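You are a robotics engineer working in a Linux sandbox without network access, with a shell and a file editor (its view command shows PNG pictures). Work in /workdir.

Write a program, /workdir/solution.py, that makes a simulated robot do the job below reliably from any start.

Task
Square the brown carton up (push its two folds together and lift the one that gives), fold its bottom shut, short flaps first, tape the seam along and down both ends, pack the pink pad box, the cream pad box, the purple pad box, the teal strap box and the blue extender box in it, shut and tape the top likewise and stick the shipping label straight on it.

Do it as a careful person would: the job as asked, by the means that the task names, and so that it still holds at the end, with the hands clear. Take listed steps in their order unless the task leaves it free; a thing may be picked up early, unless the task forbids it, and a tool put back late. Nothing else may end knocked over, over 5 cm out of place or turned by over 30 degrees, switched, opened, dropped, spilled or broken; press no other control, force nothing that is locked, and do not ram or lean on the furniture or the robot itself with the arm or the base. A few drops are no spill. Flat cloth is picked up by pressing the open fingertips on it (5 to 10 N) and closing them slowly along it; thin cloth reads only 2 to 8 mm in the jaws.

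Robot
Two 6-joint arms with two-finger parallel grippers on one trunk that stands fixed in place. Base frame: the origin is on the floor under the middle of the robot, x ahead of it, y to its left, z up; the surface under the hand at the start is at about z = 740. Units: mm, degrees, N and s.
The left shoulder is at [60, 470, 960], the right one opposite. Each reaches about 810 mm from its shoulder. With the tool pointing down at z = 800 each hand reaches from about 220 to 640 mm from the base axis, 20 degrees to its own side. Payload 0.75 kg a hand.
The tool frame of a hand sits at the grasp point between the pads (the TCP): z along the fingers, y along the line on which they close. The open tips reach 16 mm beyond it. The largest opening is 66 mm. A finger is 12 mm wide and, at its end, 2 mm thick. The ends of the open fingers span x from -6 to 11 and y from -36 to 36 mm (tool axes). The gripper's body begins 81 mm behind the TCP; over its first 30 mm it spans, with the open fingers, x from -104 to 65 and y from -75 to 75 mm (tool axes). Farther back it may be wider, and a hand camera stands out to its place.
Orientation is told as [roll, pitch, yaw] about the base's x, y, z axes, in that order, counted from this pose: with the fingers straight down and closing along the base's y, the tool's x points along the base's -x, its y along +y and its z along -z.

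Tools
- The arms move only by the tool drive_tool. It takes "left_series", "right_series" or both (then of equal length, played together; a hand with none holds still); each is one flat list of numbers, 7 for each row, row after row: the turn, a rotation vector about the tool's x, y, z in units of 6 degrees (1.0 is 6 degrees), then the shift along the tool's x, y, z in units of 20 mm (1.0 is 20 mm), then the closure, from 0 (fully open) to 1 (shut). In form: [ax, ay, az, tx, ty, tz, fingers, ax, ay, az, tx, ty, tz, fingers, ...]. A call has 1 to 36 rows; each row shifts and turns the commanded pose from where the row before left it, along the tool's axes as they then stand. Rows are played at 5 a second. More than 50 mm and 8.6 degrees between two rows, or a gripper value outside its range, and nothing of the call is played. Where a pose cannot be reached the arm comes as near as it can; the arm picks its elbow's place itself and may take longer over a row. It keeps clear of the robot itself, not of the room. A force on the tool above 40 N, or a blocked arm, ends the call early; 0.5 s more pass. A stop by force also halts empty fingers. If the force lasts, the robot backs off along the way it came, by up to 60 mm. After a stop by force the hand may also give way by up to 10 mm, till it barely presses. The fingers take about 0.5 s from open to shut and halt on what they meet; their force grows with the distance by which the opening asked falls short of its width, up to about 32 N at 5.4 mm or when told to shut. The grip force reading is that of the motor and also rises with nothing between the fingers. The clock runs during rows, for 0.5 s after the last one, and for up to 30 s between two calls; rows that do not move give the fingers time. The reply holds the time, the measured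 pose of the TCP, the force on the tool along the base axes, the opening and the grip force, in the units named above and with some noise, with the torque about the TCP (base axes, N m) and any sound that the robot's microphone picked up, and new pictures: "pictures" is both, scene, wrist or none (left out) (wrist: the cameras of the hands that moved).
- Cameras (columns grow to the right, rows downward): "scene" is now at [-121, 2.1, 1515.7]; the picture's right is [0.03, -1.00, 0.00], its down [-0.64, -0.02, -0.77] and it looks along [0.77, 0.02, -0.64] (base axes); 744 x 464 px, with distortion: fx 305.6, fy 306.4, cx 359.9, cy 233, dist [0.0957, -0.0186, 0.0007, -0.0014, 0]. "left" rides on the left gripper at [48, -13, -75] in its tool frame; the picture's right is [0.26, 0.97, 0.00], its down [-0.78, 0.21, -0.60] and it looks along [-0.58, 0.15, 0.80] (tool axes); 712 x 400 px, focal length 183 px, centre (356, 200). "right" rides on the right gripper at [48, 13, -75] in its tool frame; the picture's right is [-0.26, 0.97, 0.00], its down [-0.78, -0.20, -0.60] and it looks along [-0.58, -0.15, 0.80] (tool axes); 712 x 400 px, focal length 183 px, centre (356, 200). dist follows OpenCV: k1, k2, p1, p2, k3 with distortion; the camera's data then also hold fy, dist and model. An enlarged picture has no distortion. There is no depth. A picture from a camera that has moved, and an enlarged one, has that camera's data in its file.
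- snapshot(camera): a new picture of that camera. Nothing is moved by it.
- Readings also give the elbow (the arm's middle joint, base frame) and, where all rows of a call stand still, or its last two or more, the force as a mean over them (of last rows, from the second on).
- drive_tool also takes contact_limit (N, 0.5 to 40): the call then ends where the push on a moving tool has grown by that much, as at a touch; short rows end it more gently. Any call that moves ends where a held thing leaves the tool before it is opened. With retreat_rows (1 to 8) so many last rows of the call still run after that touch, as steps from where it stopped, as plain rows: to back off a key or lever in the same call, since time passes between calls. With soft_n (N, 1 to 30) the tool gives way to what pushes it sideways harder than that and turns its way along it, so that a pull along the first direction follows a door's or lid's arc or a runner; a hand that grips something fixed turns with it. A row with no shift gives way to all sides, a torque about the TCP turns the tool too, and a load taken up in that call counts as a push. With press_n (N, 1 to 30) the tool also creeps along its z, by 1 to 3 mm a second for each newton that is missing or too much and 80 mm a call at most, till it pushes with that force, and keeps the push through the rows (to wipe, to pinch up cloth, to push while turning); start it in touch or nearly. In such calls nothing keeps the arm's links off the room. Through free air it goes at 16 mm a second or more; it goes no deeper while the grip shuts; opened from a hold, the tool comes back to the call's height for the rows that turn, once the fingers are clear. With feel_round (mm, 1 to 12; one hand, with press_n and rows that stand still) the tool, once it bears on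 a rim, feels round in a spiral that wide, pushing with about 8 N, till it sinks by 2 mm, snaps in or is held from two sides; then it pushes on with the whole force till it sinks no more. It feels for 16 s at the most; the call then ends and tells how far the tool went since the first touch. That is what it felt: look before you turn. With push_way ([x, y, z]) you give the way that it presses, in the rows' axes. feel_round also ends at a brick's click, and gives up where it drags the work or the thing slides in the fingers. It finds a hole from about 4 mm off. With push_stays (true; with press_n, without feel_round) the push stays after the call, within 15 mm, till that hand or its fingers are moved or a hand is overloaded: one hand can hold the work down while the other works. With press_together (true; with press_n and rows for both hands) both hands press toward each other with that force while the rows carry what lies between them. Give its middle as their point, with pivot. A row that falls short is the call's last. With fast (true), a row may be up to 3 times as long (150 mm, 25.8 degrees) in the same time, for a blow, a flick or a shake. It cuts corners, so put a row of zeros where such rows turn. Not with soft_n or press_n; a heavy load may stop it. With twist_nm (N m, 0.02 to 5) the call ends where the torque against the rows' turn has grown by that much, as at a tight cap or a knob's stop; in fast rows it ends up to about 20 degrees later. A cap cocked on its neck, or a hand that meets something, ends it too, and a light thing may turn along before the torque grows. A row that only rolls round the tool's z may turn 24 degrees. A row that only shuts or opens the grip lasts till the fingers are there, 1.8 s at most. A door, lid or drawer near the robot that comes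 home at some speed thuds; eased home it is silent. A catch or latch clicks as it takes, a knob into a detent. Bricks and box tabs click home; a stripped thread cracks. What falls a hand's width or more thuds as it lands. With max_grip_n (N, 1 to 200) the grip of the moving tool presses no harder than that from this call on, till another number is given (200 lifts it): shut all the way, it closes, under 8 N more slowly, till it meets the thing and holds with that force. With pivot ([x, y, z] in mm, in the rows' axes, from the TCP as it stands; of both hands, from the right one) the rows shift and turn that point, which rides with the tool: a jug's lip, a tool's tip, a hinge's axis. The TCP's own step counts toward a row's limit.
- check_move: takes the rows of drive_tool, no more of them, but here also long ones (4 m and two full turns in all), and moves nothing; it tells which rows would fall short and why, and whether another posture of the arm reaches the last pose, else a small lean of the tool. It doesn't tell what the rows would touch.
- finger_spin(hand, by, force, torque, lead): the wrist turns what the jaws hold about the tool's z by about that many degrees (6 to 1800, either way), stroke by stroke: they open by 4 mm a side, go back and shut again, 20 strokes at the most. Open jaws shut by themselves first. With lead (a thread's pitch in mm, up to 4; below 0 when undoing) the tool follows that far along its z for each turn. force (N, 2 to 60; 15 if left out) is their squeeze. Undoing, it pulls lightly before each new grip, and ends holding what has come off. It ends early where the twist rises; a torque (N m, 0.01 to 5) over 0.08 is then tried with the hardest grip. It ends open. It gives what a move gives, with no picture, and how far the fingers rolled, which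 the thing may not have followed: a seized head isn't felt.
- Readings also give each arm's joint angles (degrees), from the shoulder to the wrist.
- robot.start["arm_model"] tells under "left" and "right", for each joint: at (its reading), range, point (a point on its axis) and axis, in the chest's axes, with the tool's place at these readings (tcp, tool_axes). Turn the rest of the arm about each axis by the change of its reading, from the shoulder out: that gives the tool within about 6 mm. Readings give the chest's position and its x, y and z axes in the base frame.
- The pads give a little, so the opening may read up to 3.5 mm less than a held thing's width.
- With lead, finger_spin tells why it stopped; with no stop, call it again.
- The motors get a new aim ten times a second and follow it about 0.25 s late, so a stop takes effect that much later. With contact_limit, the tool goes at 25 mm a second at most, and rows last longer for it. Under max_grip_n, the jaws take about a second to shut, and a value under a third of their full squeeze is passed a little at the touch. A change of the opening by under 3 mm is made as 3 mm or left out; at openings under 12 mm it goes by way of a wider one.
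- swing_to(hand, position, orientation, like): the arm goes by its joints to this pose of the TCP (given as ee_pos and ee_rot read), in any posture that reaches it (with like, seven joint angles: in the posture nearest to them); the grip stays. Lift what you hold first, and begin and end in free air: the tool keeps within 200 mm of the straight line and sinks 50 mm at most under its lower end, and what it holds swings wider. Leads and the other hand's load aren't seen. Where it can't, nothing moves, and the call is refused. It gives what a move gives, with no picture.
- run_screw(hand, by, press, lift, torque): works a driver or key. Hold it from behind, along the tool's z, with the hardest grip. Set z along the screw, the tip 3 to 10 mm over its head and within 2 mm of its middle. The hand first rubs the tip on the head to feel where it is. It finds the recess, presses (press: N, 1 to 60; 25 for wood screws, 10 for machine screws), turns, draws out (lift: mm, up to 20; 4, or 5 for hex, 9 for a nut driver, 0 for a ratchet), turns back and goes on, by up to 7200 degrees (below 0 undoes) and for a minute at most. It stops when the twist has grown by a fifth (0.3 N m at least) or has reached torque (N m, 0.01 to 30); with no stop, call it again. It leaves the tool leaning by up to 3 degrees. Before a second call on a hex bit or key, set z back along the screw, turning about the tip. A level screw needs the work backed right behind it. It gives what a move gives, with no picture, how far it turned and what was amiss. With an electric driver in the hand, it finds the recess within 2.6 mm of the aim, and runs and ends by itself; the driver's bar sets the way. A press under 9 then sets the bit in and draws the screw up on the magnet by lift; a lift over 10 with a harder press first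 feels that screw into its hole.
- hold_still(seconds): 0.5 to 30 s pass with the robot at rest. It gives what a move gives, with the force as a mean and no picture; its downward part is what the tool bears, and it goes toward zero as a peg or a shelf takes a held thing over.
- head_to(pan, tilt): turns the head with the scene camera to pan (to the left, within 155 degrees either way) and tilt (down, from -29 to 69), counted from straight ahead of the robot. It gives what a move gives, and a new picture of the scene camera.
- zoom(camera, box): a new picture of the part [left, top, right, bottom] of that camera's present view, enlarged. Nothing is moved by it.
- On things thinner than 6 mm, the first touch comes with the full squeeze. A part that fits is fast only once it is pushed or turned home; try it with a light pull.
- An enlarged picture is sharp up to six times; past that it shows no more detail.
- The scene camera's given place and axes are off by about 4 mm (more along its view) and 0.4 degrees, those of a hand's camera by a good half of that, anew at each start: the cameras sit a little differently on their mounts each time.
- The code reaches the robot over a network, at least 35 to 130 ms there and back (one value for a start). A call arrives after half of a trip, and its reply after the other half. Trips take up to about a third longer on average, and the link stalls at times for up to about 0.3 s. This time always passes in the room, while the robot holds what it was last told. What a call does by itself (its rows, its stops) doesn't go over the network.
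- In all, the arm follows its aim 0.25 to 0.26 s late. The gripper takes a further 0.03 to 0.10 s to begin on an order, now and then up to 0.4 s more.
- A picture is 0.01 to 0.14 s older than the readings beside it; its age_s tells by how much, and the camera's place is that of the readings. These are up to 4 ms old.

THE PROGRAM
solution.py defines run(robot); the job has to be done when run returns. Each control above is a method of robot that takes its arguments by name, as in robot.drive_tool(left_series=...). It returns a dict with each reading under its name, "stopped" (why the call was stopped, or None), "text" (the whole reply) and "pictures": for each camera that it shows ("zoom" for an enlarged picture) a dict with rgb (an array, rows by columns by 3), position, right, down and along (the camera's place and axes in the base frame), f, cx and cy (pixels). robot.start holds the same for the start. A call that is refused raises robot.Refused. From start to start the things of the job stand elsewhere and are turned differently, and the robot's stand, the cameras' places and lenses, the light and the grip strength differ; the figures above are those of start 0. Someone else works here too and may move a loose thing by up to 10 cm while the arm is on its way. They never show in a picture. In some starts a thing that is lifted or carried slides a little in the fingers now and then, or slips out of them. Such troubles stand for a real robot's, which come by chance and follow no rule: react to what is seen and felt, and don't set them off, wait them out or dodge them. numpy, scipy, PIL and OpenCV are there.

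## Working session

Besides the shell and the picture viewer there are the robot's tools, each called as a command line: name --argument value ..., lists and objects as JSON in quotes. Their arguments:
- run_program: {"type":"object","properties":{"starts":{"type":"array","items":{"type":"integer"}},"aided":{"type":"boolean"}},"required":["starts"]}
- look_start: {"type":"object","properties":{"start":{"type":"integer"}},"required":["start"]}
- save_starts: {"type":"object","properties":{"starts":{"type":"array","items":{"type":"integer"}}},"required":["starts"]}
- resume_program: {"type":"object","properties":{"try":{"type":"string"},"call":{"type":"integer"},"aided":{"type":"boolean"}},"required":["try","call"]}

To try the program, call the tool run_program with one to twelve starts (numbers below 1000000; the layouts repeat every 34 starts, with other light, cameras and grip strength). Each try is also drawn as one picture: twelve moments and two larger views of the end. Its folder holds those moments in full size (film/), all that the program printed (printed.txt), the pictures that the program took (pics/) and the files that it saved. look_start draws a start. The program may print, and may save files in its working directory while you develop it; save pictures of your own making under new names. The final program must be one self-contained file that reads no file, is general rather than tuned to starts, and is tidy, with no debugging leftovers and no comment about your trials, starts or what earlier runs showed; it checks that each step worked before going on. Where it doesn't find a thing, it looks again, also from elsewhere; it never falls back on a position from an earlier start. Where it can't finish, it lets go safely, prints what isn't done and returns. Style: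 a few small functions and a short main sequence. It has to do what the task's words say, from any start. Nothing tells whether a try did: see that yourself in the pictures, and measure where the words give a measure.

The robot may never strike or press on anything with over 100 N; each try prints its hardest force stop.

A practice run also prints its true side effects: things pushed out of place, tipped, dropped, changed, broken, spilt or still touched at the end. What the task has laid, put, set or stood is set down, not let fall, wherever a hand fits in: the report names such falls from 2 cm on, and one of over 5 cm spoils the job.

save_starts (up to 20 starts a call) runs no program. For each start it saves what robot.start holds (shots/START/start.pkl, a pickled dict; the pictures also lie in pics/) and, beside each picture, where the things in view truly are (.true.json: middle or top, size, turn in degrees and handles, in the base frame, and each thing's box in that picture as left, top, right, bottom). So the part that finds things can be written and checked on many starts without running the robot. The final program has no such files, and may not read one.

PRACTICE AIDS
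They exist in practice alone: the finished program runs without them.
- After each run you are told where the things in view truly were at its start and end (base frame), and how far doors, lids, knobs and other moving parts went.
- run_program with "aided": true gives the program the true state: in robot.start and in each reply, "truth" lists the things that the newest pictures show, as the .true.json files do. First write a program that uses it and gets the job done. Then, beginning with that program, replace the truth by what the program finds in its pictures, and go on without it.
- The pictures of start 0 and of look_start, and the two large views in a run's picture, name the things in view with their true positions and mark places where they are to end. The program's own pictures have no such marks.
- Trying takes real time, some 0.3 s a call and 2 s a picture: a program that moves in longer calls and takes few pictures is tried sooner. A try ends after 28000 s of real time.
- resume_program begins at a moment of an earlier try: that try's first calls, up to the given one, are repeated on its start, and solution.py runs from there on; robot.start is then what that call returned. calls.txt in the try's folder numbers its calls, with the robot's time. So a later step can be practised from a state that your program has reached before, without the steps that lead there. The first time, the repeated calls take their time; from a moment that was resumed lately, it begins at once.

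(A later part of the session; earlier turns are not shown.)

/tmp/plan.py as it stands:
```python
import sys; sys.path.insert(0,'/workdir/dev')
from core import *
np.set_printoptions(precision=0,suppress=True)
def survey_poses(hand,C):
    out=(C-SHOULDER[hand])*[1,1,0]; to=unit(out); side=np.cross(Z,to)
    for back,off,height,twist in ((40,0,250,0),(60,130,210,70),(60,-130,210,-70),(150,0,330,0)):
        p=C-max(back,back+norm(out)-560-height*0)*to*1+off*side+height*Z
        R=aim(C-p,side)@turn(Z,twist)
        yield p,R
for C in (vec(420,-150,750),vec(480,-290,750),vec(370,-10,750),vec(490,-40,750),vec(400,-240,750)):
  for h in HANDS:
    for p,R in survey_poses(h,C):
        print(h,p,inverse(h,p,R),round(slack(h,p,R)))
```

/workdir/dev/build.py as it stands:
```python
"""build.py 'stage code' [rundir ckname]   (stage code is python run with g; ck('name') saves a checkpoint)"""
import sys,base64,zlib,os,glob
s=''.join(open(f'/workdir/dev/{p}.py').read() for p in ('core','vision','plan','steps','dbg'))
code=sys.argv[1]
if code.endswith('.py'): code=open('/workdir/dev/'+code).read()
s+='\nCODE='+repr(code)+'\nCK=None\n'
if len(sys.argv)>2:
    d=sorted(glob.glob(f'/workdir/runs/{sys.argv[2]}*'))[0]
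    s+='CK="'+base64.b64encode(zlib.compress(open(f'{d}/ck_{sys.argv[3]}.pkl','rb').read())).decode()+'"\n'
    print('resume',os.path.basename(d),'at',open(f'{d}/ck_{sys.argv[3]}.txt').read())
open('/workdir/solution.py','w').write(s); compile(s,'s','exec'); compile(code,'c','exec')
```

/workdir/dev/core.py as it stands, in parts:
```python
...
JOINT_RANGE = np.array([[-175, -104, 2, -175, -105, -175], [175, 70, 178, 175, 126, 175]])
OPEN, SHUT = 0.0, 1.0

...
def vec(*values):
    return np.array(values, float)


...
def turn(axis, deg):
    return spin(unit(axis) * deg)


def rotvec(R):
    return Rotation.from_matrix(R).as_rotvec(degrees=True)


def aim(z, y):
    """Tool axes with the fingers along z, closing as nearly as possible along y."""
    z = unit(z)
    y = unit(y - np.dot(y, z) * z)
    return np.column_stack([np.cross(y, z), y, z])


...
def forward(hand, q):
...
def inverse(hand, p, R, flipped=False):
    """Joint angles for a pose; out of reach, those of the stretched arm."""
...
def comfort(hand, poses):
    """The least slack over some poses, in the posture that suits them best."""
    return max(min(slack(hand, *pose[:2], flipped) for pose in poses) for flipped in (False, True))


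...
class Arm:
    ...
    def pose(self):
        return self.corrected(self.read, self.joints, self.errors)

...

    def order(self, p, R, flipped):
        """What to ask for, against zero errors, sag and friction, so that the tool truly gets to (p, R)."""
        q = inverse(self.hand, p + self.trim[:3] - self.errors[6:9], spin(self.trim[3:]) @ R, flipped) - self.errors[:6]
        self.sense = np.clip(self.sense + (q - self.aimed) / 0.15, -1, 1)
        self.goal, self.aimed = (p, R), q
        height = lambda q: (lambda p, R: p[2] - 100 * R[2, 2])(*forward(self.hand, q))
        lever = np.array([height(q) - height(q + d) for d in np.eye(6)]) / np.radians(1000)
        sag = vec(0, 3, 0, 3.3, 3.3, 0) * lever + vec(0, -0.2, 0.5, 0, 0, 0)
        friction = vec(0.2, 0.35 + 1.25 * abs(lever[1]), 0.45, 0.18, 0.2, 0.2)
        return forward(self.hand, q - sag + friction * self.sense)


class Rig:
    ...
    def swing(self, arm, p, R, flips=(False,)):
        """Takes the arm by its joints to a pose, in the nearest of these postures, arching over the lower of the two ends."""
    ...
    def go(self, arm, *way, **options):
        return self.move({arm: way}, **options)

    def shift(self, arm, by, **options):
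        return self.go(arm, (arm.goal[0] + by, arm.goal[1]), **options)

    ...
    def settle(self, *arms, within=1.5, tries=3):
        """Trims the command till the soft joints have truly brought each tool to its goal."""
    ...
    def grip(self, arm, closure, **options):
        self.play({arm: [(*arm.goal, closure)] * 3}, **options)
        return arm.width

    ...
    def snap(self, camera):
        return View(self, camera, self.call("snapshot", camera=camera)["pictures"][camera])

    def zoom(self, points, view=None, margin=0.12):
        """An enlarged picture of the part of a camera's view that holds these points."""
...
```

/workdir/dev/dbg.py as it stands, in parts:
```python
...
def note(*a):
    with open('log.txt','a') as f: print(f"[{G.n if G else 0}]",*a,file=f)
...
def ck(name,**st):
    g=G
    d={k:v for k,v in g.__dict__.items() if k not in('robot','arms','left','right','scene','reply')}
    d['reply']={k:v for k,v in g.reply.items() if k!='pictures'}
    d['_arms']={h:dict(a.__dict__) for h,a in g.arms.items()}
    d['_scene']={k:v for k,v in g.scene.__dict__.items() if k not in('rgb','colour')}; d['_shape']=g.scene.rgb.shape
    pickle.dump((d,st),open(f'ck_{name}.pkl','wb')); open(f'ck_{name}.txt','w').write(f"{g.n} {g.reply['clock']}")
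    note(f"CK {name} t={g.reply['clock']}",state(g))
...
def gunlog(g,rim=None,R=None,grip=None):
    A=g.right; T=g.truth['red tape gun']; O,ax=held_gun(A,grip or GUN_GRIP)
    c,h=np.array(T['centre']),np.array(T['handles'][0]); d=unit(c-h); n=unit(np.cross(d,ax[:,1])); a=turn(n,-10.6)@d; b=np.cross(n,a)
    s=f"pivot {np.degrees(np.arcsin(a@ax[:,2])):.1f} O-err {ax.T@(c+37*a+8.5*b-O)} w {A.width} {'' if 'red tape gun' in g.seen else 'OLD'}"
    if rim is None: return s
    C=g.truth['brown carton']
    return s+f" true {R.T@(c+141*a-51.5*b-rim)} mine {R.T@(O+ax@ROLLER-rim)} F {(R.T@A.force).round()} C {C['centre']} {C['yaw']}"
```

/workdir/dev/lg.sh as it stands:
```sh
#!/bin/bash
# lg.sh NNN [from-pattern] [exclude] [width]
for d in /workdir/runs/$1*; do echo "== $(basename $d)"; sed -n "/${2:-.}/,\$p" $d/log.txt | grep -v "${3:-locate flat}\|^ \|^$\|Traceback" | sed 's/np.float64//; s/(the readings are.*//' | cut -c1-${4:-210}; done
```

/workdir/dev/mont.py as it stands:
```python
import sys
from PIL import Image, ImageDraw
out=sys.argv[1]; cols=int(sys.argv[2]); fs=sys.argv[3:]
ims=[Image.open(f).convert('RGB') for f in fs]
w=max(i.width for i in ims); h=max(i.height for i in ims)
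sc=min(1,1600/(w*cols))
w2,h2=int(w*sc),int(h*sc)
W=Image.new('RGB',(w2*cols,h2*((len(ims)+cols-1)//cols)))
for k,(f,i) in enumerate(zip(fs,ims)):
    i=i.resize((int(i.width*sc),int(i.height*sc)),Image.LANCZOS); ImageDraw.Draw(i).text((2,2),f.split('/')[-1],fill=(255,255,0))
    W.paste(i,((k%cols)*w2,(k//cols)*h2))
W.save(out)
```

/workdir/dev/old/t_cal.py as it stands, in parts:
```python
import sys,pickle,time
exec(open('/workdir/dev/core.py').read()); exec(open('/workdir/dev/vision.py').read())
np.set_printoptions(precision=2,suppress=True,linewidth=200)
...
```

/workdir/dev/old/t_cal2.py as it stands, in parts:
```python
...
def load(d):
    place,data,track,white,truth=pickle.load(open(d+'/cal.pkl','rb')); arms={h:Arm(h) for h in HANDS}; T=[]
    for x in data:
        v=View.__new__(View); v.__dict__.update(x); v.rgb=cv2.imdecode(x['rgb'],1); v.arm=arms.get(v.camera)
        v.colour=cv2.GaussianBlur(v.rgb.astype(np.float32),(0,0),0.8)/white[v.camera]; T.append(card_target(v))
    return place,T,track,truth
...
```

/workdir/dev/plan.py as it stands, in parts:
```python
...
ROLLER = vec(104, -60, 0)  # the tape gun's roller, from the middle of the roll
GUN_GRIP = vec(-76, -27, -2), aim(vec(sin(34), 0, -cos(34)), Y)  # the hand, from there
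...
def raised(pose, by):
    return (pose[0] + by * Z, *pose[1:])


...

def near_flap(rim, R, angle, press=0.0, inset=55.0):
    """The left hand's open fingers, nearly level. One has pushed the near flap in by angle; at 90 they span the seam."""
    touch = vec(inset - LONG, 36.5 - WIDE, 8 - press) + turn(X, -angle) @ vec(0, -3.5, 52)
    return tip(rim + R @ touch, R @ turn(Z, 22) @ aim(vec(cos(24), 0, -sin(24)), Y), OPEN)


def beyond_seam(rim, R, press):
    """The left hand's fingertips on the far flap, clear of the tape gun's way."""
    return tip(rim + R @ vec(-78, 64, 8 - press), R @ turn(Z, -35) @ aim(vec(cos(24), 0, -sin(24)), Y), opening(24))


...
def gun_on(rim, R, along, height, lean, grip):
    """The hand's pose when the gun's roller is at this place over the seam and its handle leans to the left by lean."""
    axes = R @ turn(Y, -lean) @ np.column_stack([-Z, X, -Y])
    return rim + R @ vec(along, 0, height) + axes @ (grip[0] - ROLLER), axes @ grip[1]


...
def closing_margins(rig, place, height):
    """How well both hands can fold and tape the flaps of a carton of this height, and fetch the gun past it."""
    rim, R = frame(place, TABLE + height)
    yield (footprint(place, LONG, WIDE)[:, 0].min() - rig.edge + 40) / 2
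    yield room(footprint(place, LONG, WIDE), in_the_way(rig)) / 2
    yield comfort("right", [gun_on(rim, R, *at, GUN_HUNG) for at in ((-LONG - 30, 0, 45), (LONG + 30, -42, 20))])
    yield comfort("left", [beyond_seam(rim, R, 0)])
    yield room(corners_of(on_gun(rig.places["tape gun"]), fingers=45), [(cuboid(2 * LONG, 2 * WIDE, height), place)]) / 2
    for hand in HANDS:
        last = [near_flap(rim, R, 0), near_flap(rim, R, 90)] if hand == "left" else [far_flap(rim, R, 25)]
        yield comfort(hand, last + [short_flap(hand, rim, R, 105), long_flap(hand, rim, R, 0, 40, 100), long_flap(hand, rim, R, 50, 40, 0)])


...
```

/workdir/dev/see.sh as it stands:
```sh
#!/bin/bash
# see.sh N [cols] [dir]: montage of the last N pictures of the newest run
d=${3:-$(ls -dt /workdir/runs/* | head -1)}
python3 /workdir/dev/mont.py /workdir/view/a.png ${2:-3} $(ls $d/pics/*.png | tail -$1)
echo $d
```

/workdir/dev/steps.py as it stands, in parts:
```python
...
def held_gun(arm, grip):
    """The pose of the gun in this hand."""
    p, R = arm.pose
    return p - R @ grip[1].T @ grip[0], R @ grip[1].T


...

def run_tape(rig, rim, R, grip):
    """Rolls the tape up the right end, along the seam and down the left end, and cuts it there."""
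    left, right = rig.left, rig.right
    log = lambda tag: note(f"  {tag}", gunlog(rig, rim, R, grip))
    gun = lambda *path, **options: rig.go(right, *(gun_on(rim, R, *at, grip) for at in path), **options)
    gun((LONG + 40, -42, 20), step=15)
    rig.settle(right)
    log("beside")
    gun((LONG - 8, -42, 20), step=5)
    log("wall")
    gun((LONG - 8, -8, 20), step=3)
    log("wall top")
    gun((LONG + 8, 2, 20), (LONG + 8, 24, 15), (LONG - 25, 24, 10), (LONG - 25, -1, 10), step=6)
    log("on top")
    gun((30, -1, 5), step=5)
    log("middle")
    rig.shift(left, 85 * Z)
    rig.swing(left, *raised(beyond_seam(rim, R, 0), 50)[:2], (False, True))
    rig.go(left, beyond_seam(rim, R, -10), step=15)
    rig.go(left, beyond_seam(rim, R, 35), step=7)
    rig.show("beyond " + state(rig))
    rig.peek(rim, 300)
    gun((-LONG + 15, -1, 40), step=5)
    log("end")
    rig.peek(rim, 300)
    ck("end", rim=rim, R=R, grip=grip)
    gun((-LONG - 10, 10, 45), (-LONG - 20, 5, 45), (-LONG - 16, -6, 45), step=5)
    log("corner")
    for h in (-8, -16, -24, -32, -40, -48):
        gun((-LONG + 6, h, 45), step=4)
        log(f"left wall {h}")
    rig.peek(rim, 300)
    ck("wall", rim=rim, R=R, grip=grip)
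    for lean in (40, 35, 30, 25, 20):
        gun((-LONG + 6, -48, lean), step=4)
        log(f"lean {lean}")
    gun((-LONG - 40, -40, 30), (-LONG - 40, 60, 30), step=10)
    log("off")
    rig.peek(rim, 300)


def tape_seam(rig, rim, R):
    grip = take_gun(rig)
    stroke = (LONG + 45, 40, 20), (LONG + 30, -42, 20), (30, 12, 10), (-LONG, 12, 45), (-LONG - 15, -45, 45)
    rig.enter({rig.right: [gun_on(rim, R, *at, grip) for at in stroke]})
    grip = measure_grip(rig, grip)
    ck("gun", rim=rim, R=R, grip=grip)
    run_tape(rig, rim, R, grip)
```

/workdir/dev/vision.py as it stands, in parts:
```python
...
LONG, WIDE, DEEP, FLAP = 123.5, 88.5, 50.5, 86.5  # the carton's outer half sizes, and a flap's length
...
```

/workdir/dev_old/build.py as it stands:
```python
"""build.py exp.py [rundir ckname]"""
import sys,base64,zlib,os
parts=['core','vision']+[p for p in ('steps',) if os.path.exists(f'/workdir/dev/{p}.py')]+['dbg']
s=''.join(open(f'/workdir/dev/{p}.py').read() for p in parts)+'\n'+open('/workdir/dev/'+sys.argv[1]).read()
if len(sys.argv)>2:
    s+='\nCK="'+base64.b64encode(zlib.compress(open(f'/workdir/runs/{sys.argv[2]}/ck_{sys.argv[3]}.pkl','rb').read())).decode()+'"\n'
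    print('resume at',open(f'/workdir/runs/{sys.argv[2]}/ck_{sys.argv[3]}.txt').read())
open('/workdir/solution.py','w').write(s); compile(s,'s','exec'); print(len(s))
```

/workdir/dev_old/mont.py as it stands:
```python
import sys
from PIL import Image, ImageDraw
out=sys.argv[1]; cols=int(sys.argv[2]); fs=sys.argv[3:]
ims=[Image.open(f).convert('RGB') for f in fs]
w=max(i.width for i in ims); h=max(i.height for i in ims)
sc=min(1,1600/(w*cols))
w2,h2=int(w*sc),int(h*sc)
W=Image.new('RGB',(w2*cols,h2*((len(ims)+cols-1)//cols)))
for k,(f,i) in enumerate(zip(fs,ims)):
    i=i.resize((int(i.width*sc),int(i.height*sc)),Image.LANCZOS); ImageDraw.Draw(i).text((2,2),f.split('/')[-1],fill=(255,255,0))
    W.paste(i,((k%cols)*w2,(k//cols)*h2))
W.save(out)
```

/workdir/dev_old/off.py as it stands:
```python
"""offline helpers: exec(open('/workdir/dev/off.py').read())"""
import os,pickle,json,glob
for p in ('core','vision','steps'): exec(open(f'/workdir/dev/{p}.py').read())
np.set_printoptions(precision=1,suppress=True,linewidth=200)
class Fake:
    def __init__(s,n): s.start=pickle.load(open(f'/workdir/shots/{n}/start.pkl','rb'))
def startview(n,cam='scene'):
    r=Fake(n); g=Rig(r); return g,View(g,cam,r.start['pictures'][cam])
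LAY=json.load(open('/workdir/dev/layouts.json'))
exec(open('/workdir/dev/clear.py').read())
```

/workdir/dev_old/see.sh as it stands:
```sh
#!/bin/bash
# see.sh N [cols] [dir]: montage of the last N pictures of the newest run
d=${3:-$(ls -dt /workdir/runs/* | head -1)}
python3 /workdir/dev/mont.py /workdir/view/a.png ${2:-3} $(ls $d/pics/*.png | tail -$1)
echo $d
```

View /workdir/view/a.png

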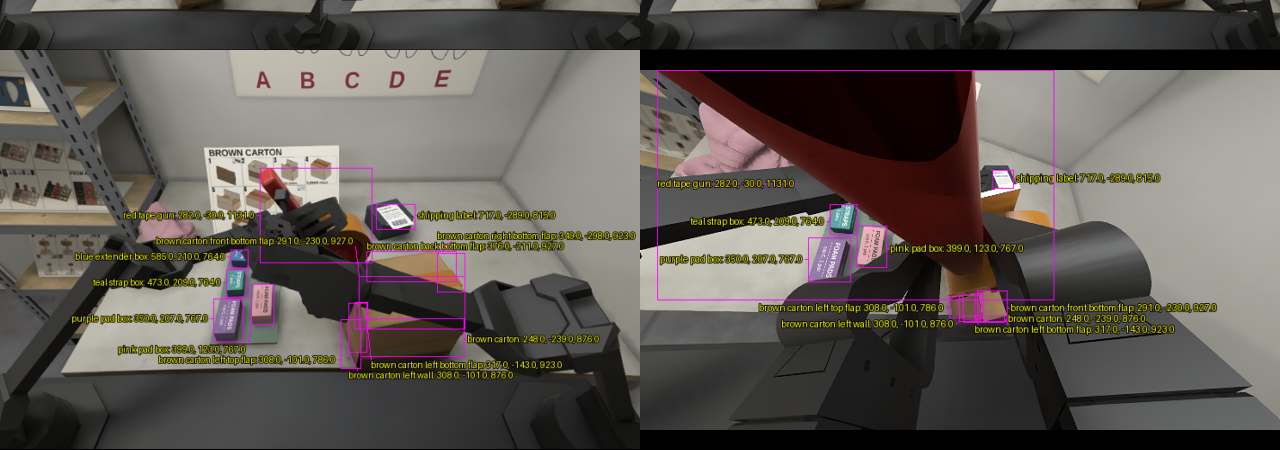

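```bash
cd /workdir && cat >> dev/dbg.py <<'E'
def away(g,rim,R,grip):
    p,Q=gun_on(rim,R,-LONG-45,-30,40,grip); g.go(g.right,(p,Q),gun_on(rim,R,-LONG-45,70,30,grip),gun_on(rim,R,LONG,110,10,grip),step=15)
def inspect(g,rim,R):
    g.shift(g.left,70*Z); w=rim+R@vec(-LONG,0,-25); p=w+R@vec(-120,0,70)
    g.swing(g.left,p,aim(w-p,R[:,1])@turn(Y,20),(False,True)); v=g.snap('left')
    g.zoom([w+R@vec(0,a,b) for a in(-90,90) for b in(-60,50)],v)
E
python3 dev/build.py "away(g,rim,R,grip); inspect(g,rim,R)" 056_start5 wall
```

```text
resume 056_start5 at 195 312.9
```

resume_program --try "056_start5" --call 195 --aided true

```text
start 5: the program ran to its end; ended at 324 s after 5 calls; force stops 0; side effects: order gun is still touched; picture: runs/057_start5/film.png
truly, at the start (base frame, mm): brown carton middle [427.0, -69.0, 742.0], turned -77.0 degrees; pink pad box middle [396.0, 121.0, 767.0], turned -177.0 degrees; brown carton inside top [383.0, -79.0, 828.0], turned -77.0 degrees; cream pad box middle [541.0, 123.0, 767.0], turned 178.0 degrees; purple pad box middle [350.0, 206.0, 767.0], turned -179.0 degrees; teal strap box middle [473.0, 208.0, 764.0], turned -176.0 degrees; blue extender box middle [584.0, 210.0, 764.0], turned 177.0 degrees; shipping label middle [717.0, -289.0, 815.0], turned -70.0 degrees; goods board middle [465.0, 165.0, 744.0], turned 91.0 degrees; brown carton back bottom flap middle [372.0, -256.0, 752.0], turned to 0.0 degrees (shut 90.0, open 0.0); brown carton back wall middle [464.0, -235.0, 752.0], turned to 178.0 degrees (shut 90.0, open 0.0); brown carton front bottom flap middle [335.0, -90.0, 742.0], turned to 0.0 degrees (shut 90.0, open 0.0); brown carton left bottom flap middle [331.0, -55.0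, 749.0], turned to 0.0 degrees (shut 90.0, open 0.0); brown carton left wall middle [419.0, -35.0, 749.0], turned to 2.0 degrees (shut 90.0, open 0.0); brown carton back top flap middle [555.0, -215.0, 752.0], turned to 0.0 degrees (shut 90.0, open 0.0); brown carton front top flap middle [518.0, -49.0, 742.0], turned to 0.0 degrees (shut 90.0, open 0.0)
truly, at the end (base frame, mm): brown carton middle [248.0, -239.0, 876.0], turned -78.0 degrees; pink pad box middle [399.0, 123.0, 767.0], turned -177.0 degrees; brown carton inside top [333.0, -221.0, 921.0], turned -78.0 degrees; cream pad box middle [541.0, 124.0, 767.0], turned 178.0 degrees; purple pad box middle [350.0, 207.0, 767.0], turned -179.0 degrees; teal strap box middle [473.0, 209.0, 764.0], turned -176.0 degrees; blue extender box middle [585.0, 210.0, 764.0], turned 177.0 degrees; shipping label middle [717.0, -289.0, 815.0], turned -70.0 degrees; red tape gun middle [357.0, -361.0, 1186.0], turned -85.0 degrees; brown carton left wall middle [308.0, -101.0, 876.0], turned to 90.3 degrees (shut 90.0, open 0.0); brown carton left bottom flap middle [317.0, -143.0, 923.0], turned to 90.0 degrees (shut 90.0, open 0.0); brown carton left top flap middle [308.0, -101.0, 787.0], turned to -0.0 degrees (shut 90.0, open 0.0); brown carton front bottom flap middle [290.0, -230.0, 927.0], turned to 90.1 degrees (shut 90.0, open 0.0); brown carton back bottom flap middle [376.0, -211.0, 927.0], turned to 90.3 degrees (shut 90.0, open 0.0); brown carton back wall middle [418.0, -202.0, 876.0], turned to 89.7 degrees (shut 90.0, open 0.0); brown carton right bottom flap middle [349.0, -297.0, 923.0], turned to 90.0 degrees (shut 90.0, open 0.0)
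truly, parts that move: brown carton back bottom flap turns from 90 (shut) to 0 (open) degrees: 0 at the start, -1.3 to 90.3 on the way, 90.3 at the end; brown carton back wall turns from 90 (shut) to 0 (open) degrees: 178 at the start, 45 to 178 on the way, 89.7 at the end; brown carton front bottom flap turns from 90 (shut) to 0 (open) degrees: 0 at the start, -0.2 to 90.3 on the way, 90.1 at the end; brown carton left bottom flap turns from 90 (shut) to 0 (open) degrees: 0 at the start, 0 to 93.3 on the way, 90 at the end; brown carton left wall turns from 90 (shut) to 0 (open) degrees: 2 at the start, 2 to 135 on the way, 90.3 at the end; brown carton back top flap turns from 90 (shut) to 0 (open) degrees: 0 at the start, -1.4 to 3.4 on the way, 1.8 at the end; brown carton front top flap turns from 90 (shut) to 0 (open) degrees: 0 at the start, -2.9 to 2.7 on the way, -0.2 at the end; brown carton left top flap turns from 90 (shut) to 0 (open) degrees: 0 at the start, 0 to 0 on the way, -0 at the end
```

```bash
cd /workdir && dev/lg.sh 057; dev/see.sh 2 2
```

```text
== 057_start5
/workdir/runs/057_start5sed: can't read /workdir/runs/057_start5/log.txt: No such file or directory
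```

View /workdir/view/a.png

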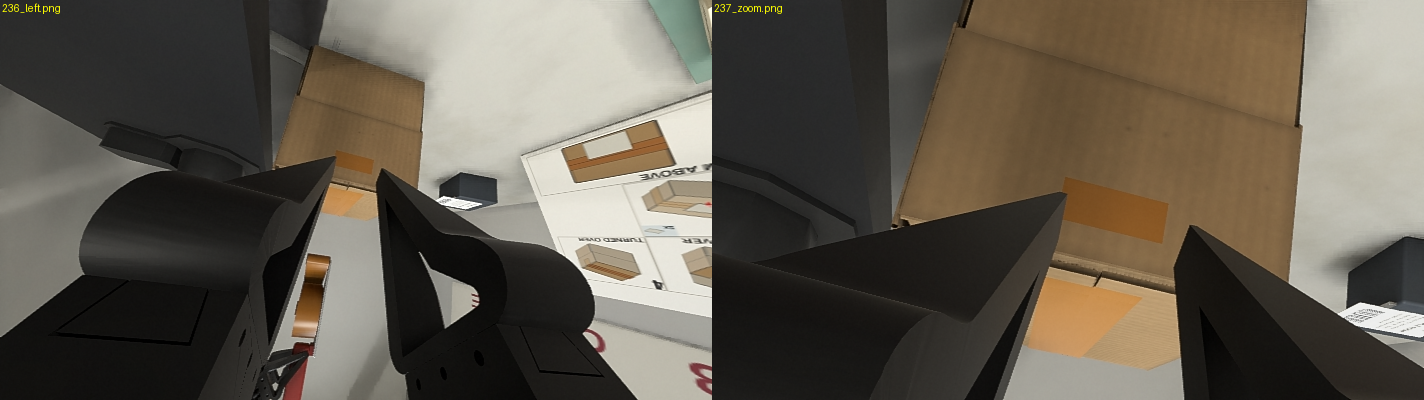

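```bash
cd /workdir && cat > /tmp/a.py <<'E'
exec(open('/workdir/dev/off.py').read())
d,st=pickle.load(open('/workdir/runs/056_start5/ck_gun.pkl','rb')); rim,R,grip=st['rim'],st['R'],st['grip']
print(grip[0],rotvec(grip[1]@GUN_GRIP[1].T))
L=[l.split() for l in open('/workdir/runs/056_start5/kp.txt') if l.startswith('right')][-24:]
def roller(q):
    p,Q=forward('right',q); A=Q@grip[1].T; return R.T@(p+A@(ROLLER-grip[0])-rim), np.degrees(np.arctan2((R.T@A)[0,0],-(R.T@A)[2,0]))
for l in L:
    v=np.array(l[2:],float); qt,qr=v[:6],v[6:12]
    J=np.column_stack([(roller(qr+e)[0]-roller(qr)[0])*57.3 for e in np.eye(6)])
    print('dq',qr-qt,'d',roller(qr)[0]-roller(qt)[0],f'lean {roller(qr)[1]:.1f}','Jz',J[2].round(),'Jx',J[0].round())
print([(l,round(comfort('right',[gun_on(rim,R,-LONG-14,-25,l,grip)]))) for l in (45,50,55,60,65)])
E
python3 /tmp/a.py
```

```text
[-78.2 -25.7   3. ] [ 1.1 -3.8  0.6]
dq [-0.4  1.5  0.1  1.1  0.2  0.5] d [ -3.9  -4.2 -10.8] lean 10.5 Jz [   0. -282. -387.  -85.  -76.   -2.] Jx [-291.    7.  139. -295.  177. -142.]
dq [-0.5  0.   0.   1.4  0.  -0.2] d [-2.3 -4.1 -3.1] lean 11.5 Jz [   0. -277. -385. -103.  -46.   -4.] Jx [-295.   47.  189. -239.  245. -141.]
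dq [0.  0.6 0.2 1.1 0.2 0.5] d [-3.6 -5.8 -7.1] lean 12.4 Jz [   0. -274. -382. -109.  -42.   -5.] Jx [-294.   48.  193. -235.  248. -141.]
dq [0.  1.1 0.7 1.1 0.3 0.1] d [ -0.3  -9.3 -12.7] lean 13.0 Jz [   0. -275. -383. -110.  -42.   -7.] Jx [-296.   47.  188. -237.  246. -141.]
dq [-0.2  1.6  0.8  0.9  0.1  0.3] d [  0.5  -9.1 -15.4] lean 12.3 Jz [   0. -277. -386. -109.  -44.   -5.] Jx [-297.   47.  190. -235.  248. -141.]
dq [-0.9 -0.1  1.3  0.4  0.6 -2.1] d [17.3 -9.6 -8.2] lean 15.8 Jz [   0. -266. -345. -132.   -7.  -14.] Jx [-293.   60.  252. -199.  271. -141.]
dq [-0.4  1.6  1.2  0.4  0.4 -1.4] d [ 11.7  -9.3 -16.5] lean 15.2 Jz [   0. -270. -354. -130.  -25.  -13.] Jx [-292.   40.  233. -219.  257. -142.]
dq [-0.1 -0.3 -0.6 -0.8 -0.4 -0. ] d [0.4 7.  7.9] lean 3.0 Jz [   0. -318. -429.  -79.  -99.   20.] Jx [-310.   19.  176. -255.  233. -141.]
dq [-0.1 -0.7  0.4 -1.  -0.1  0.1] d [4.8 2.6 2.9] lean -1.4 Jz [   0. -340. -426.  -81.  -91.   30.] Jx [-306.   22.  221. -222.  263. -139.]
dq [-0.2 -0.2  0.9 -0.7 -0.1 -1.5] d [10.2  2.1  0.5] lean 27.6 Jz [   0. -348. -236. -170.   55.  -43.] Jx [-299.   49.  309. -100.  277. -137.]
dq [-0.2  0.2  1.3  0.4 -0.5 -0. ] d [ 4.8 -1.7 -7.4] lean 36.7 Jz [   0. -377. -185. -177.   73.  -64.] Jx [-297.   53.  277.  -86.  253. -129.]
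dq [0.  3.3 0.4 0.8 0.  0.9] d [  1.4  -4.6 -28.4] lean 41.7 Jz [   0. -404. -159. -179.   72.  -75.] Jx [-297.   70.  245.  -84.  235. -123.]
dq [ 0.6  3.2 -0.2  0.9 -0.5  2.1] d [ -9.   -5.2 -27.6] lean 39.9 Jz [   0. -391. -167. -179.   81.  -71.] Jx [-296.   73.  270.  -77.  246. -125.]
dq [ 0.5  2.2 -0.4  0.9 -0.3  1.9] d [ -8.6  -5.3 -19.4] lean 39.8 Jz [   0. -389. -166. -178.   84.  -71.] Jx [-295.   78.  275.  -75.  247. -125.]
dq [ 0.5  1.  -0.6  0.2 -0.4  1.3] d [-9.2 -1.2 -7.7] lean 40.1 Jz [   0. -389. -166. -181.   86.  -72.] Jx [-298.   81.  278.  -72.  248. -125.]
dq [ 0.8  0.7 -0.8 -0.8 -0.6  0.6] d [-9.9  2.6 -1.4] lean 40.4 Jz [   0. -390. -166. -186.   87.  -72.] Jx [-302.   83.  280.  -66.  251. -125.]
dq [ 0.7  0.5 -0.2  0.6 -0.6  1.8] d [-11.2  -3.5  -7.8] lean 39.4 Jz [   0. -389. -165. -178.   94.  -70.] Jx [-295.   96.  293.  -65.  253. -125.]
dq [ 0.6  0.3  0.   0.7 -0.8  1.8] d [-10.8  -3.7  -8. ] lean 39.3 Jz [   0. -388. -164. -177.   98.  -70.] Jx [-295.  104.  301.  -62.  254. -125.]
dq [ 0.8  2.9 -0.1  0.7 -0.7  2. ] d [ -8.5  -6.6 -24.9] lean 34.8 Jz [   0. -390. -182. -169.   91.  -60.] Jx [-292.  106.  318.  -66.  266. -130.]
dq [ 0.9  2.8 -0.8  0.5 -0.1  1.8] d [-10.4  -6.  -19.6] lean 29.4 Jz [   0. -395. -208. -163.   77.  -47.] Jx [-292.  100.  328.  -74.  277. -135.]
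dq [ 1.   2.5 -0.7  0.3 -0.5  2.1] d [-13.5  -4.6 -16.8] lean 23.8 Jz [   0. -401. -237. -157.   60.  -34.] Jx [-293.   97.  338.  -80.  289. -138.]
dq [ 1.1  2.4 -1.1  0.1 -0.2  2.1] d [-15.3  -4.  -13.3] lean 18.5 Jz [   0. -407. -265. -149.   42.  -21.] Jx [-293.   92.  343.  -87.  297. -141.]
dq [ 1.2  1.8 -0.6 -0.1 -0.5  2.4] d [-16.1  -3.8  -9.7] lean 12.9 Jz [   0. -411. -296. -141.   22.   -7.] Jx [-294.   87.  347.  -93.  304. -142.]
dq [-0.1  1.   0.6  0.9  0.1  1. ] d [ -1.7  -3.2 -13.1] lean 26.1 Jz [   0. -440. -225. -154.   -0.  -39.] Jx [-299.   -1.  204. -135.  242. -139.]
[(45, 25), (50, 22), (55, 14), (60, -1), (65, -8)]
```

```bash
cd /workdir && python3 - <<'E'
p='dev/core.py'; s=open(p).read()
s=s.replace('''OPEN, SHUT = 0.0, 1.0''','''STIFFNESS = np.array([750, 4600, 4000, 175, 650, 175])  # of the joints, in N mm a degree
OPEN, SHUT = 0.0, 1.0''')
s=s.replace('''    def order(self, p, R, flipped):''','''    def pushing(self, pose, force, point):
        """The pose to aim at so that the soft joints, held at this pose, put a force on a point."""
        q = inverse(self.hand, *pose[:2], self.flipped)
        held = pose[1].T @ (point - pose[0])
        place = lambda p, R: p + R @ held
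        levers = np.degrees([place(*forward(self.hand, q + d)) - place(*forward(self.hand, q)) for d in np.eye(6)])
        return (*forward(self.hand, q + levers @ force / STIFFNESS), *pose[2:])

    def order(self, p, R, flipped):''')
open(p,'w').write(s)
p='dev/plan.py'; s=open(p).read()
s=s.replace("((-LONG - 30, 0, 45), (LONG + 30, -42, 20))","((-LONG - 20, 0, 55), (LONG + 30, -36, 20))")
s=s.replace("press=0.0, inset=55.0","press=0.0, inset=62.0")
open(p,'w').write(s)
p='dev/steps.py'; s=open(p).read()
i=s.index("def run_tape"); j=s.index("def tape_seam")
s=s[:i]+'''def run_tape(rig, rim, R, grip):
    """Rolls the tape up the right end, along the seam and down the left end, and cuts it there."""
    left, right, end = rig.left, rig.right, LONG + 12.5
    log = lambda tag: note(f"  {tag}", gunlog(rig, rim, R, grip))

    def roll(*path, push=np.zeros(3), step=5):
        poses = [right.pushing(gun_on(rim, R, *at, grip), R @ push, rim + R @ vec(at[0], 0, at[1])) for at in path]
        return rig.go(right, *poses, step=step)

    roll((end + 25, -36, 20), step=15)
    rig.settle(right)
    log("beside")
    roll((end, -36, 20), push=-3.5 * X)
    log("wall")
    roll((end, -8, 20), push=-3.5 * X, step=3)
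    log("wall top")
    roll((end + 2, 2, 20), (end - 4, 24, 15), (LONG - 18, 24, 10))
    roll((LONG - 18, 13, 10), push=-6 * Z)
    log("on top")
    roll((35, 13, 10), push=-6 * Z)
    log("middle")
    rig.shift(left, 85 * Z)
    rig.swing(left, *raised(beyond_seam(rim, R, 0), 50)[:2], (False, True))
    rig.go(left, beyond_seam(rim, R, -10), step=15)
    rig.go(left, beyond_seam(rim, R, 35), step=7)
    log("middle")
    roll((-40, 13, 25), push=-6 * Z)
    log("on")
    roll((12 - LONG, 13, 45), push=-5 * Z)
    log("end")
    ck("end", rim=rim, R=R, grip=grip)
    roll((-LONG, 20, 52), (-end - 6, 8, 56), (-end - 6, -10, 56))
    log("corner")
    roll((-end, -12, 56), push=3.5 * X)
    log("touch")
    for h in (-20, -28, -36):
        roll((-end, h, 56), push=3.5 * X, step=3)
        log(f"left wall {h}")
    ck("wall", rim=rim, R=R, grip=grip)
    for lean in (48, 40, 32, 24):
        roll((-end, -36, lean), push=3.5 * X)
        log(f"lean {lean}")
    roll((-end - 30, -30, 30), (-end - 30, 70, 30), (LONG, 110, 10), step=15)
    log("off")


'''+s[j:]
s=s.replace("(-LONG, 12, 45), (-LONG - 15, -45, 45)","(-LONG, 12, 45), (-LONG - 15, -30, 50)")
open(p,'w').write(s)
E
python3 dev/build.py "run_tape(g,rim,R,grip); inspect(g,rim,R)" 056_start5 gun
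```

```text
resume 056_start5 at 170 265.9
```

resume_program --try "056_start5" --call 170 --aided true

```text
start 5: the program ran to its end; ended at 333 s after 30 calls; force stops 0; side effects: order gun is still touched; picture: runs/058_start5/film.png
truly, at the start (base frame, mm): brown carton middle [427.0, -69.0, 742.0], turned -77.0 degrees; pink pad box middle [396.0, 121.0, 767.0], turned -177.0 degrees; brown carton inside top [383.0, -79.0, 828.0], turned -77.0 degrees; cream pad box middle [541.0, 123.0, 767.0], turned 178.0 degrees; purple pad box middle [350.0, 206.0, 767.0], turned -179.0 degrees; teal strap box middle [473.0, 208.0, 764.0], turned -176.0 degrees; blue extender box middle [584.0, 210.0, 764.0], turned 177.0 degrees; shipping label middle [717.0, -289.0, 815.0], turned -70.0 degrees; goods board middle [465.0, 165.0, 744.0], turned 91.0 degrees; brown carton back bottom flap middle [372.0, -256.0, 752.0], turned to 0.0 degrees (shut 90.0, open 0.0); brown carton back wall middle [464.0, -235.0, 752.0], turned to 178.0 degrees (shut 90.0, open 0.0); brown carton front bottom flap middle [335.0, -90.0, 742.0], turned to 0.0 degrees (shut 90.0, open 0.0); brown carton left bottom flap middle [331.0, -55.0, 749.0], turned to 0.0 degrees (shut 90.0, open 0.0); brown carton left wall middle [419.0, -35.0, 749.0], turned to 2.0 degrees (shut 90.0, open 0.0); brown carton back top flap middle [555.0, -215.0, 752.0], turned to 0.0 degrees (shut 90.0, open 0.0); brown carton front top flap middle [518.0, -49.0, 742.0], turned to 0.0 degrees (shut 90.0, open 0.0)
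truly, at the end (base frame, mm): brown carton middle [253.0, -255.0, 876.0], turned -76.0 degrees; pink pad box middle [399.0, 123.0, 767.0], turned -177.0 degrees; brown carton inside top [338.0, -234.0, 921.0], turned -76.0 degrees; cream pad box middle [541.0, 124.0, 767.0], turned 178.0 degrees; purple pad box middle [350.0, 207.0, 767.0], turned -179.0 degrees; teal strap box middle [473.0, 209.0, 764.0], turned -176.0 degrees; blue extender box middle [585.0, 210.0, 764.0], turned 177.0 degrees; shipping label middle [717.0, -289.0, 815.0], turned -70.0 degrees; red tape gun middle [353.0, -361.0, 1188.0], turned -105.0 degrees; brown carton left wall middle [308.0, -115.0, 876.0], turned to 90.3 degrees (shut 90.0, open 0.0); brown carton left bottom flap middle [319.0, -157.0, 923.0], turned to 90.0 degrees (shut 90.0, open 0.0); brown carton left top flap middle [308.0, -115.0, 787.0], turned to -0.0 degrees (shut 90.0, open 0.0); brown carton back bottom flap middle [380.0, -222.0, 927.0], turned to 90.3 degrees (shut 90.0, open 0.0); brown carton front bottom flap middle [295.0, -244.0, 927.0], turned to 90.2 degrees (shut 90.0, open 0.0); brown carton back wall middle [422.0, -212.0, 876.0], turned to 89.7 degrees (shut 90.0, open 0.0); brown carton right bottom flap middle [356.0, -310.0, 923.0], turned to 90.0 degrees (shut 90.0, open 0.0)
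truly, parts that move: brown carton back bottom flap turns from 90 (shut) to 0 (open) degrees: 0 at the start, -1.3 to 90.3 on the way, 90.3 at the end; brown carton back wall turns from 90 (shut) to 0 (open) degrees: 178 at the start, 45 to 178 on the way, 89.7 at the end; brown carton front bottom flap turns from 90 (shut) to 0 (open) degrees: 0 at the start, -0.2 to 90.3 on the way, 90.2 at the end; brown carton left bottom flap turns from 90 (shut) to 0 (open) degrees: 0 at the start, 0 to 93.3 on the way, 90 at the end; brown carton left wall turns from 90 (shut) to 0 (open) degrees: 2 at the start, 2 to 135 on the way, 90.3 at the end; brown carton back top flap turns from 90 (shut) to 0 (open) degrees: 0 at the start, -1.4 to 3.4 on the way, 1.4 at the end; brown carton front top flap turns from 90 (shut) to 0 (open) degrees: 0 at the start, -2.9 to 2.7 on the way, 0.1 at the end; brown carton left top flap turns from 90 (shut) to 0 (open) degrees: 0 at the start, 0 to 0 on the way, -0 at the end
```

```bash
cd /workdir && dev/lg.sh 058 | sed 's/O-err.*w //'; dev/see.sh 1 1
```

```text
== 058_start5
[174]   beside pivot 0.2 21.8  true [153.7  -4.9 -35.6] mine [159.5   0.2 -36.8] F [  1.   3. -12.] C [244.0, -240.0, 876.0] -78.0
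[175]   wall pivot -1.4 22.9  true [136.4  -7.4 -37.2] mine [119.3  -7.6 -39.5] F [16. -7. -8.] C [246.0, -239.0, 876.0] -78.0
[176]   ! drive_tool ['heard: rip']
[176]   wall top pivot -1.8 22.9  true [123.6  -8.3 -14.4] mine [107.1  -9.4 -16.3] F [  4.   2. -14.] C [242.0, -229.0, 877.0] -79.0
[178]   ! drive_tool ['heard: rip']
[178]   on top pivot -1.2 21.8  true [99.2 -2.9 13.4] mine [99.3 -2.1 15.4] F [-5.  6. 21.] C [241.0, -230.0, 876.0] -79.0
[179]   ! drive_tool ['heard: rip, rip']
[179]   middle pivot -0.9 21.8  true [ 29.5 -10.2  12.6] mine [29.3 -9.1 15.8] F [10. -5.  4.] C [240.0, -230.0, 876.0] -79.0
[180]   ! drive_tool ['heard: rip']
[184]   middle pivot -0.2 21.8  true [ 28.  -12.7  12.7] mine [27.9 -9.  15.9] F [ 4. -3.  9.] C [241.0, -230.0, 876.0] -79.0
[185]   ! drive_tool ['heard: rip']
[185]   on pivot -0.4 23.3  true [-22.6 -21.7  13.2] mine [-43.2 -18.9   6.8] F [12. -3.  2.] C [241.0, -230.0, 876.0] -79.0
[186]   end pivot -0.8 23.3  true [-100.2  -18.5   12.9] mine [-117.6  -17.4   -1.9] F [21. -6. -3.] C [241.0, -230.0, 876.0] -79.0
[186] CK end t=305.2 C [241.0, -230.0, 876.0] -79.0 tilt 90 back.b=90 back.wall=90 front.b=90 left.b=90 left.wall=90 right.b=90
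[187]   ! drive_tool ['heard: snap, rip']
[187]   corner pivot 0.8 21.8  true [-138.4   -6.     6.9] mine [-141.7    3.1    5.4] F [-29.   8.   7.] C [242.0, -230.0, 876.0] -79.0
[188]   touch pivot 1.9 21.8  true [-125.7   -4.3    6. ] mine [-124.6    7.8    5.7] F [-34.   7.   6.] C [250.0, -245.0, 876.0] -77.0
[189]   left wall -20 pivot 2.5 21.8  true [-125.1   -4.1    6.7] mine [-124.6    9.4    5.9] F [-4. -0.  4.] C [250.0, -245.0, 876.0] -77.0
[190]   left wall -28 pivot 3.1 21.8  true [-123.1   -6.     5.2] mine [-123.9   10.     1.9] F [-33.   7.  12.] C [251.0, -248.0, 876.0] -77.0
[191]   left wall -36 pivot 3.3 21.8  true [-121.    -6.7    6.2] mine [-124.    10.6   -1.4] F [-32.   6.  14.] C [252.0, -250.0, 876.0] -77.0
[191] CK wall t=314.9 C [252.0, -250.0, 876.0] -77.0 tilt 90 back.b=90 back.wall=90 front.b=90 left.b=90 left.wall=90
[192]   lean 48 pivot 4.2 22.2  true [-116.7   -8.3    5.8] mine [-123.8   10.9   -3.1] F [-32.   6.  15.] C [253.0, -255.0, 876.0] -76.0
[193]   lean 40 pivot 5.1 22.2  true [-117.    -7.2    6.6] mine [-122.    14.5    0.5] F [-27.   5.  17.] C [253.0, -255.0, 876.0] -76.0
[194]   ! drive_tool ['heard: snap, rip, snap']
[194]   lean 32 pivot 5.7 21.8  true [-125.1  -12.   -25.1] mine [-119.    10.6  -24.8] F [-24.   5.   3.] C [253.0, -255.0, 876.0] -76.0
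[195]   lean 24 pivot 6.4 21.8  true [-125.9  -12.3  -22.2] mine [-119.9   12.   -22.1] F [-21.   4.   5.] C [254.0, -255.0, 876.0] -76.0
[196]   off pivot 6.2 21.8  true [114.4 -21.1 114.3] mine [121.2   2.2 112.3] F [-7.  8.  6.] C [254.0, -255.0, 876.0] -76.0
/workdir/runs/058_start5
```

View /workdir/view/a.png

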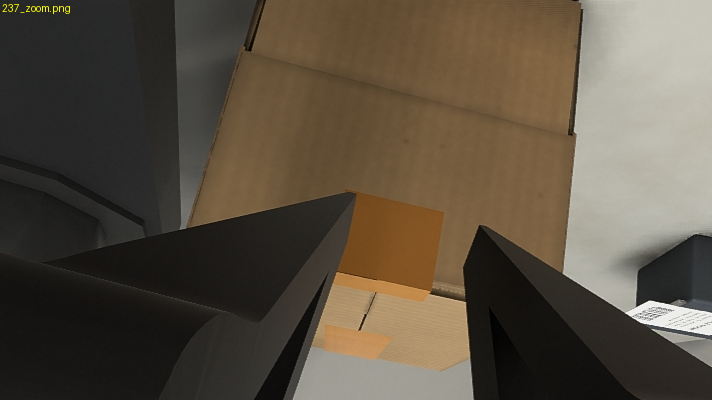

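```bash
cd /workdir && python3 - <<'E'
p='dev/core.py'; s=open(p).read()
i=s.index("    def pushing("); j=s.index("    def order(")
s=s[:i]+s[j:]
s=s.replace("STIFFNESS = np.array([750, 4600, 4000, 175, 650, 175])  # of the joints, in N mm a degree\n","")
open(p,'w').write(s)
p='dev/plan.py'; s=open(p).read()
s=s.replace("((-LONG - 20, 0, 55), (LONG + 30, -36, 20))","((-LONG - 30, 0, 46), (LONG + 30, -36, 20))")
open(p,'w').write(s)
p='dev/steps.py'; s=open(p).read()
i=s.index("def run_tape"); j=s.index("def tape_seam")
s=s[:i]+'''def roll_gun(rig, rim, R, grip, stops, step=5):
    """Takes the roller through these stops, steering it back onto the seam at each. Returns what was heard."""
    right, heard = rig.right, ""
    for at in stops:
        heard += rig.go(right, gun_on(rim, R, *at, grip), step=step)
        p, axes = held_gun(right, grip)
        right.trim[:3] -= R[:, 1] * np.clip(0.7 * (p + axes @ ROLLER - rim) @ R[:, 1], -7, 7)
        note(f"  {at}", gunlog(rig, rim, R, grip), R.T @ right.trim[:3])
    return heard


def run_tape(rig, rim, R, grip):
    """Rolls the tape up the right end, along the seam and down the left end, and cuts it there. Tells whether it went on in one piece."""
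    left, right = rig.left, rig.right
    roll = lambda *stops, step=5: roll_gun(rig, rim, R, grip, stops, step)
    roll((LONG + 38, -36, 20), step=15)
    rig.settle(right)
    first = roll((LONG - 7, -36, 20))
    along = roll((LONG - 7, -22, 20), (LONG - 7, -7, 20), (LONG + 5, 6, 20), (LONG - 4, 22, 15), (105, 18, 10), (102, 7, 10), (98, 0, 10), (65, 0, 10), (35, 0, 10))
    rig.shift(left, 85 * Z)
    rig.swing(left, *raised(beyond_seam(rim, R, 0), 50)[:2], (False, True))
    rig.go(left, beyond_seam(rim, R, -10), step=15)
    rig.go(left, beyond_seam(rim, R, 35), step=7)
    along += roll(*((x, 0, 18 - x / 4) for x in range(5, -116, -30)))
    ck("end", rim=rim, R=R, grip=grip)
    along += roll((-LONG - 12, 0, 46), (-LONG - 30, -8, 46))
    rig.settle(right, within=3)
    last = roll((-LONG + 6, -10, 46), (-LONG + 6, -22, 46), (-LONG + 6, -34, 46))
    last += roll((-LONG, -38, 36), (-LONG, -38, 26))
    roll((-LONG - 40, -30, 30), (-LONG - 40, 70, 30), (LONG, 110, 10), step=15)


'''+s[j:]
s=s.replace("(-LONG, 12, 45), (-LONG - 15, -30, 50)","(-LONG, 12, 45), (-LONG - 15, -30, 45)")
open(p,'w').write(s)
E
python3 dev/build.py "run_tape(g,rim,R,grip); inspect(g,rim,R)" 056_start5 gun
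```

```text
resume 056_start5 at 170 265.9
```

resume_program --try "056_start5" --call 170 --aided true

```text
start 5: the program ran to its end; ended at 333 s after 40 calls; force stops 0; side effects: order gun is still touched; picture: runs/059_start5/film.png
truly, at the start (base frame, mm): brown carton middle [427.0, -69.0, 742.0], turned -77.0 degrees; pink pad box middle [396.0, 121.0, 767.0], turned -177.0 degrees; brown carton inside top [383.0, -79.0, 828.0], turned -77.0 degrees; cream pad box middle [541.0, 123.0, 767.0], turned 178.0 degrees; purple pad box middle [350.0, 206.0, 767.0], turned -179.0 degrees; teal strap box middle [473.0, 208.0, 764.0], turned -176.0 degrees; blue extender box middle [584.0, 210.0, 764.0], turned 177.0 degrees; shipping label middle [717.0, -289.0, 815.0], turned -70.0 degrees; goods board middle [465.0, 165.0, 744.0], turned 91.0 degrees; brown carton back bottom flap middle [372.0, -256.0, 752.0], turned to 0.0 degrees (shut 90.0, open 0.0); brown carton back wall middle [464.0, -235.0, 752.0], turned to 178.0 degrees (shut 90.0, open 0.0); brown carton front bottom flap middle [335.0, -90.0, 742.0], turned to 0.0 degrees (shut 90.0, open 0.0); brown carton left bottom flap middle [331.0, -55.0, 749.0], turned to 0.0 degrees (shut 90.0, open 0.0); brown carton left wall middle [419.0, -35.0, 749.0], turned to 2.0 degrees (shut 90.0, open 0.0); brown carton back top flap middle [555.0, -215.0, 752.0], turned to 0.0 degrees (shut 90.0, open 0.0); brown carton front top flap middle [518.0, -49.0, 742.0], turned to 0.0 degrees (shut 90.0, open 0.0)
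truly, at the end (base frame, mm): brown carton middle [247.0, -239.0, 876.0], turned -78.0 degrees; pink pad box middle [399.0, 123.0, 767.0], turned -177.0 degrees; brown carton inside top [332.0, -221.0, 921.0], turned -78.0 degrees; cream pad box middle [541.0, 124.0, 767.0], turned 178.0 degrees; purple pad box middle [350.0, 207.0, 767.0], turned -179.0 degrees; teal strap box middle [473.0, 209.0, 764.0], turned -176.0 degrees; blue extender box middle [585.0, 210.0, 764.0], turned 177.0 degrees; shipping label middle [717.0, -289.0, 815.0], turned -70.0 degrees; red tape gun middle [355.0, -361.0, 1184.0], turned -86.0 degrees; brown carton left wall middle [307.0, -101.0, 876.0], turned to 90.3 degrees (shut 90.0, open 0.0); brown carton left bottom flap middle [316.0, -143.0, 923.0], turned to 89.8 degrees (shut 90.0, open 0.0); brown carton left top flap middle [307.0, -101.0, 787.0], turned to -0.0 degrees (shut 90.0, open 0.0); brown carton front bottom flap middle [290.0, -230.0, 927.0], turned to 90.1 degrees (shut 90.0, open 0.0); brown carton back bottom flap middle [375.0, -211.0, 927.0], turned to 90.1 degrees (shut 90.0, open 0.0); brown carton back wall middle [417.0, -202.0, 876.0], turned to 89.7 degrees (shut 90.0, open 0.0); brown carton right bottom flap middle [348.0, -298.0, 923.0], turned to 89.8 degrees (shut 90.0, open 0.0)
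truly, parts that move: brown carton back bottom flap turns from 90 (shut) to 0 (open) degrees: 0 at the start, 0 to 90.3 on the way, 90.1 at the end; brown carton back wall turns from 90 (shut) to 0 (open) degrees: 178 at the start, 89.7 to 178 on the way, 89.7 at the end; brown carton front bottom flap turns from 90 (shut) to 0 (open) degrees: 0 at the start, 0 to 90.3 on the way, 90.1 at the end; brown carton left bottom flap turns from 90 (shut) to 0 (open) degrees: 0 at the start, 0 to 90 on the way, 89.8 at the end; brown carton left wall turns from 90 (shut) to 0 (open) degrees: 2 at the start, 2 to 90.3 on the way, 90.3 at the end; brown carton back top flap turns from 90 (shut) to 0 (open) degrees: 0 at the start, 0 to 0 on the way, 0 at the end; brown carton front top flap turns from 90 (shut) to 0 (open) degrees: 0 at the start, 0 to 0 on the way, 0 at the end; brown carton right bottom flap turns from 90 (shut) to 0 (open) degrees: 90 at the start, 89.8 to 90 on the way, 89.8 at the end
```

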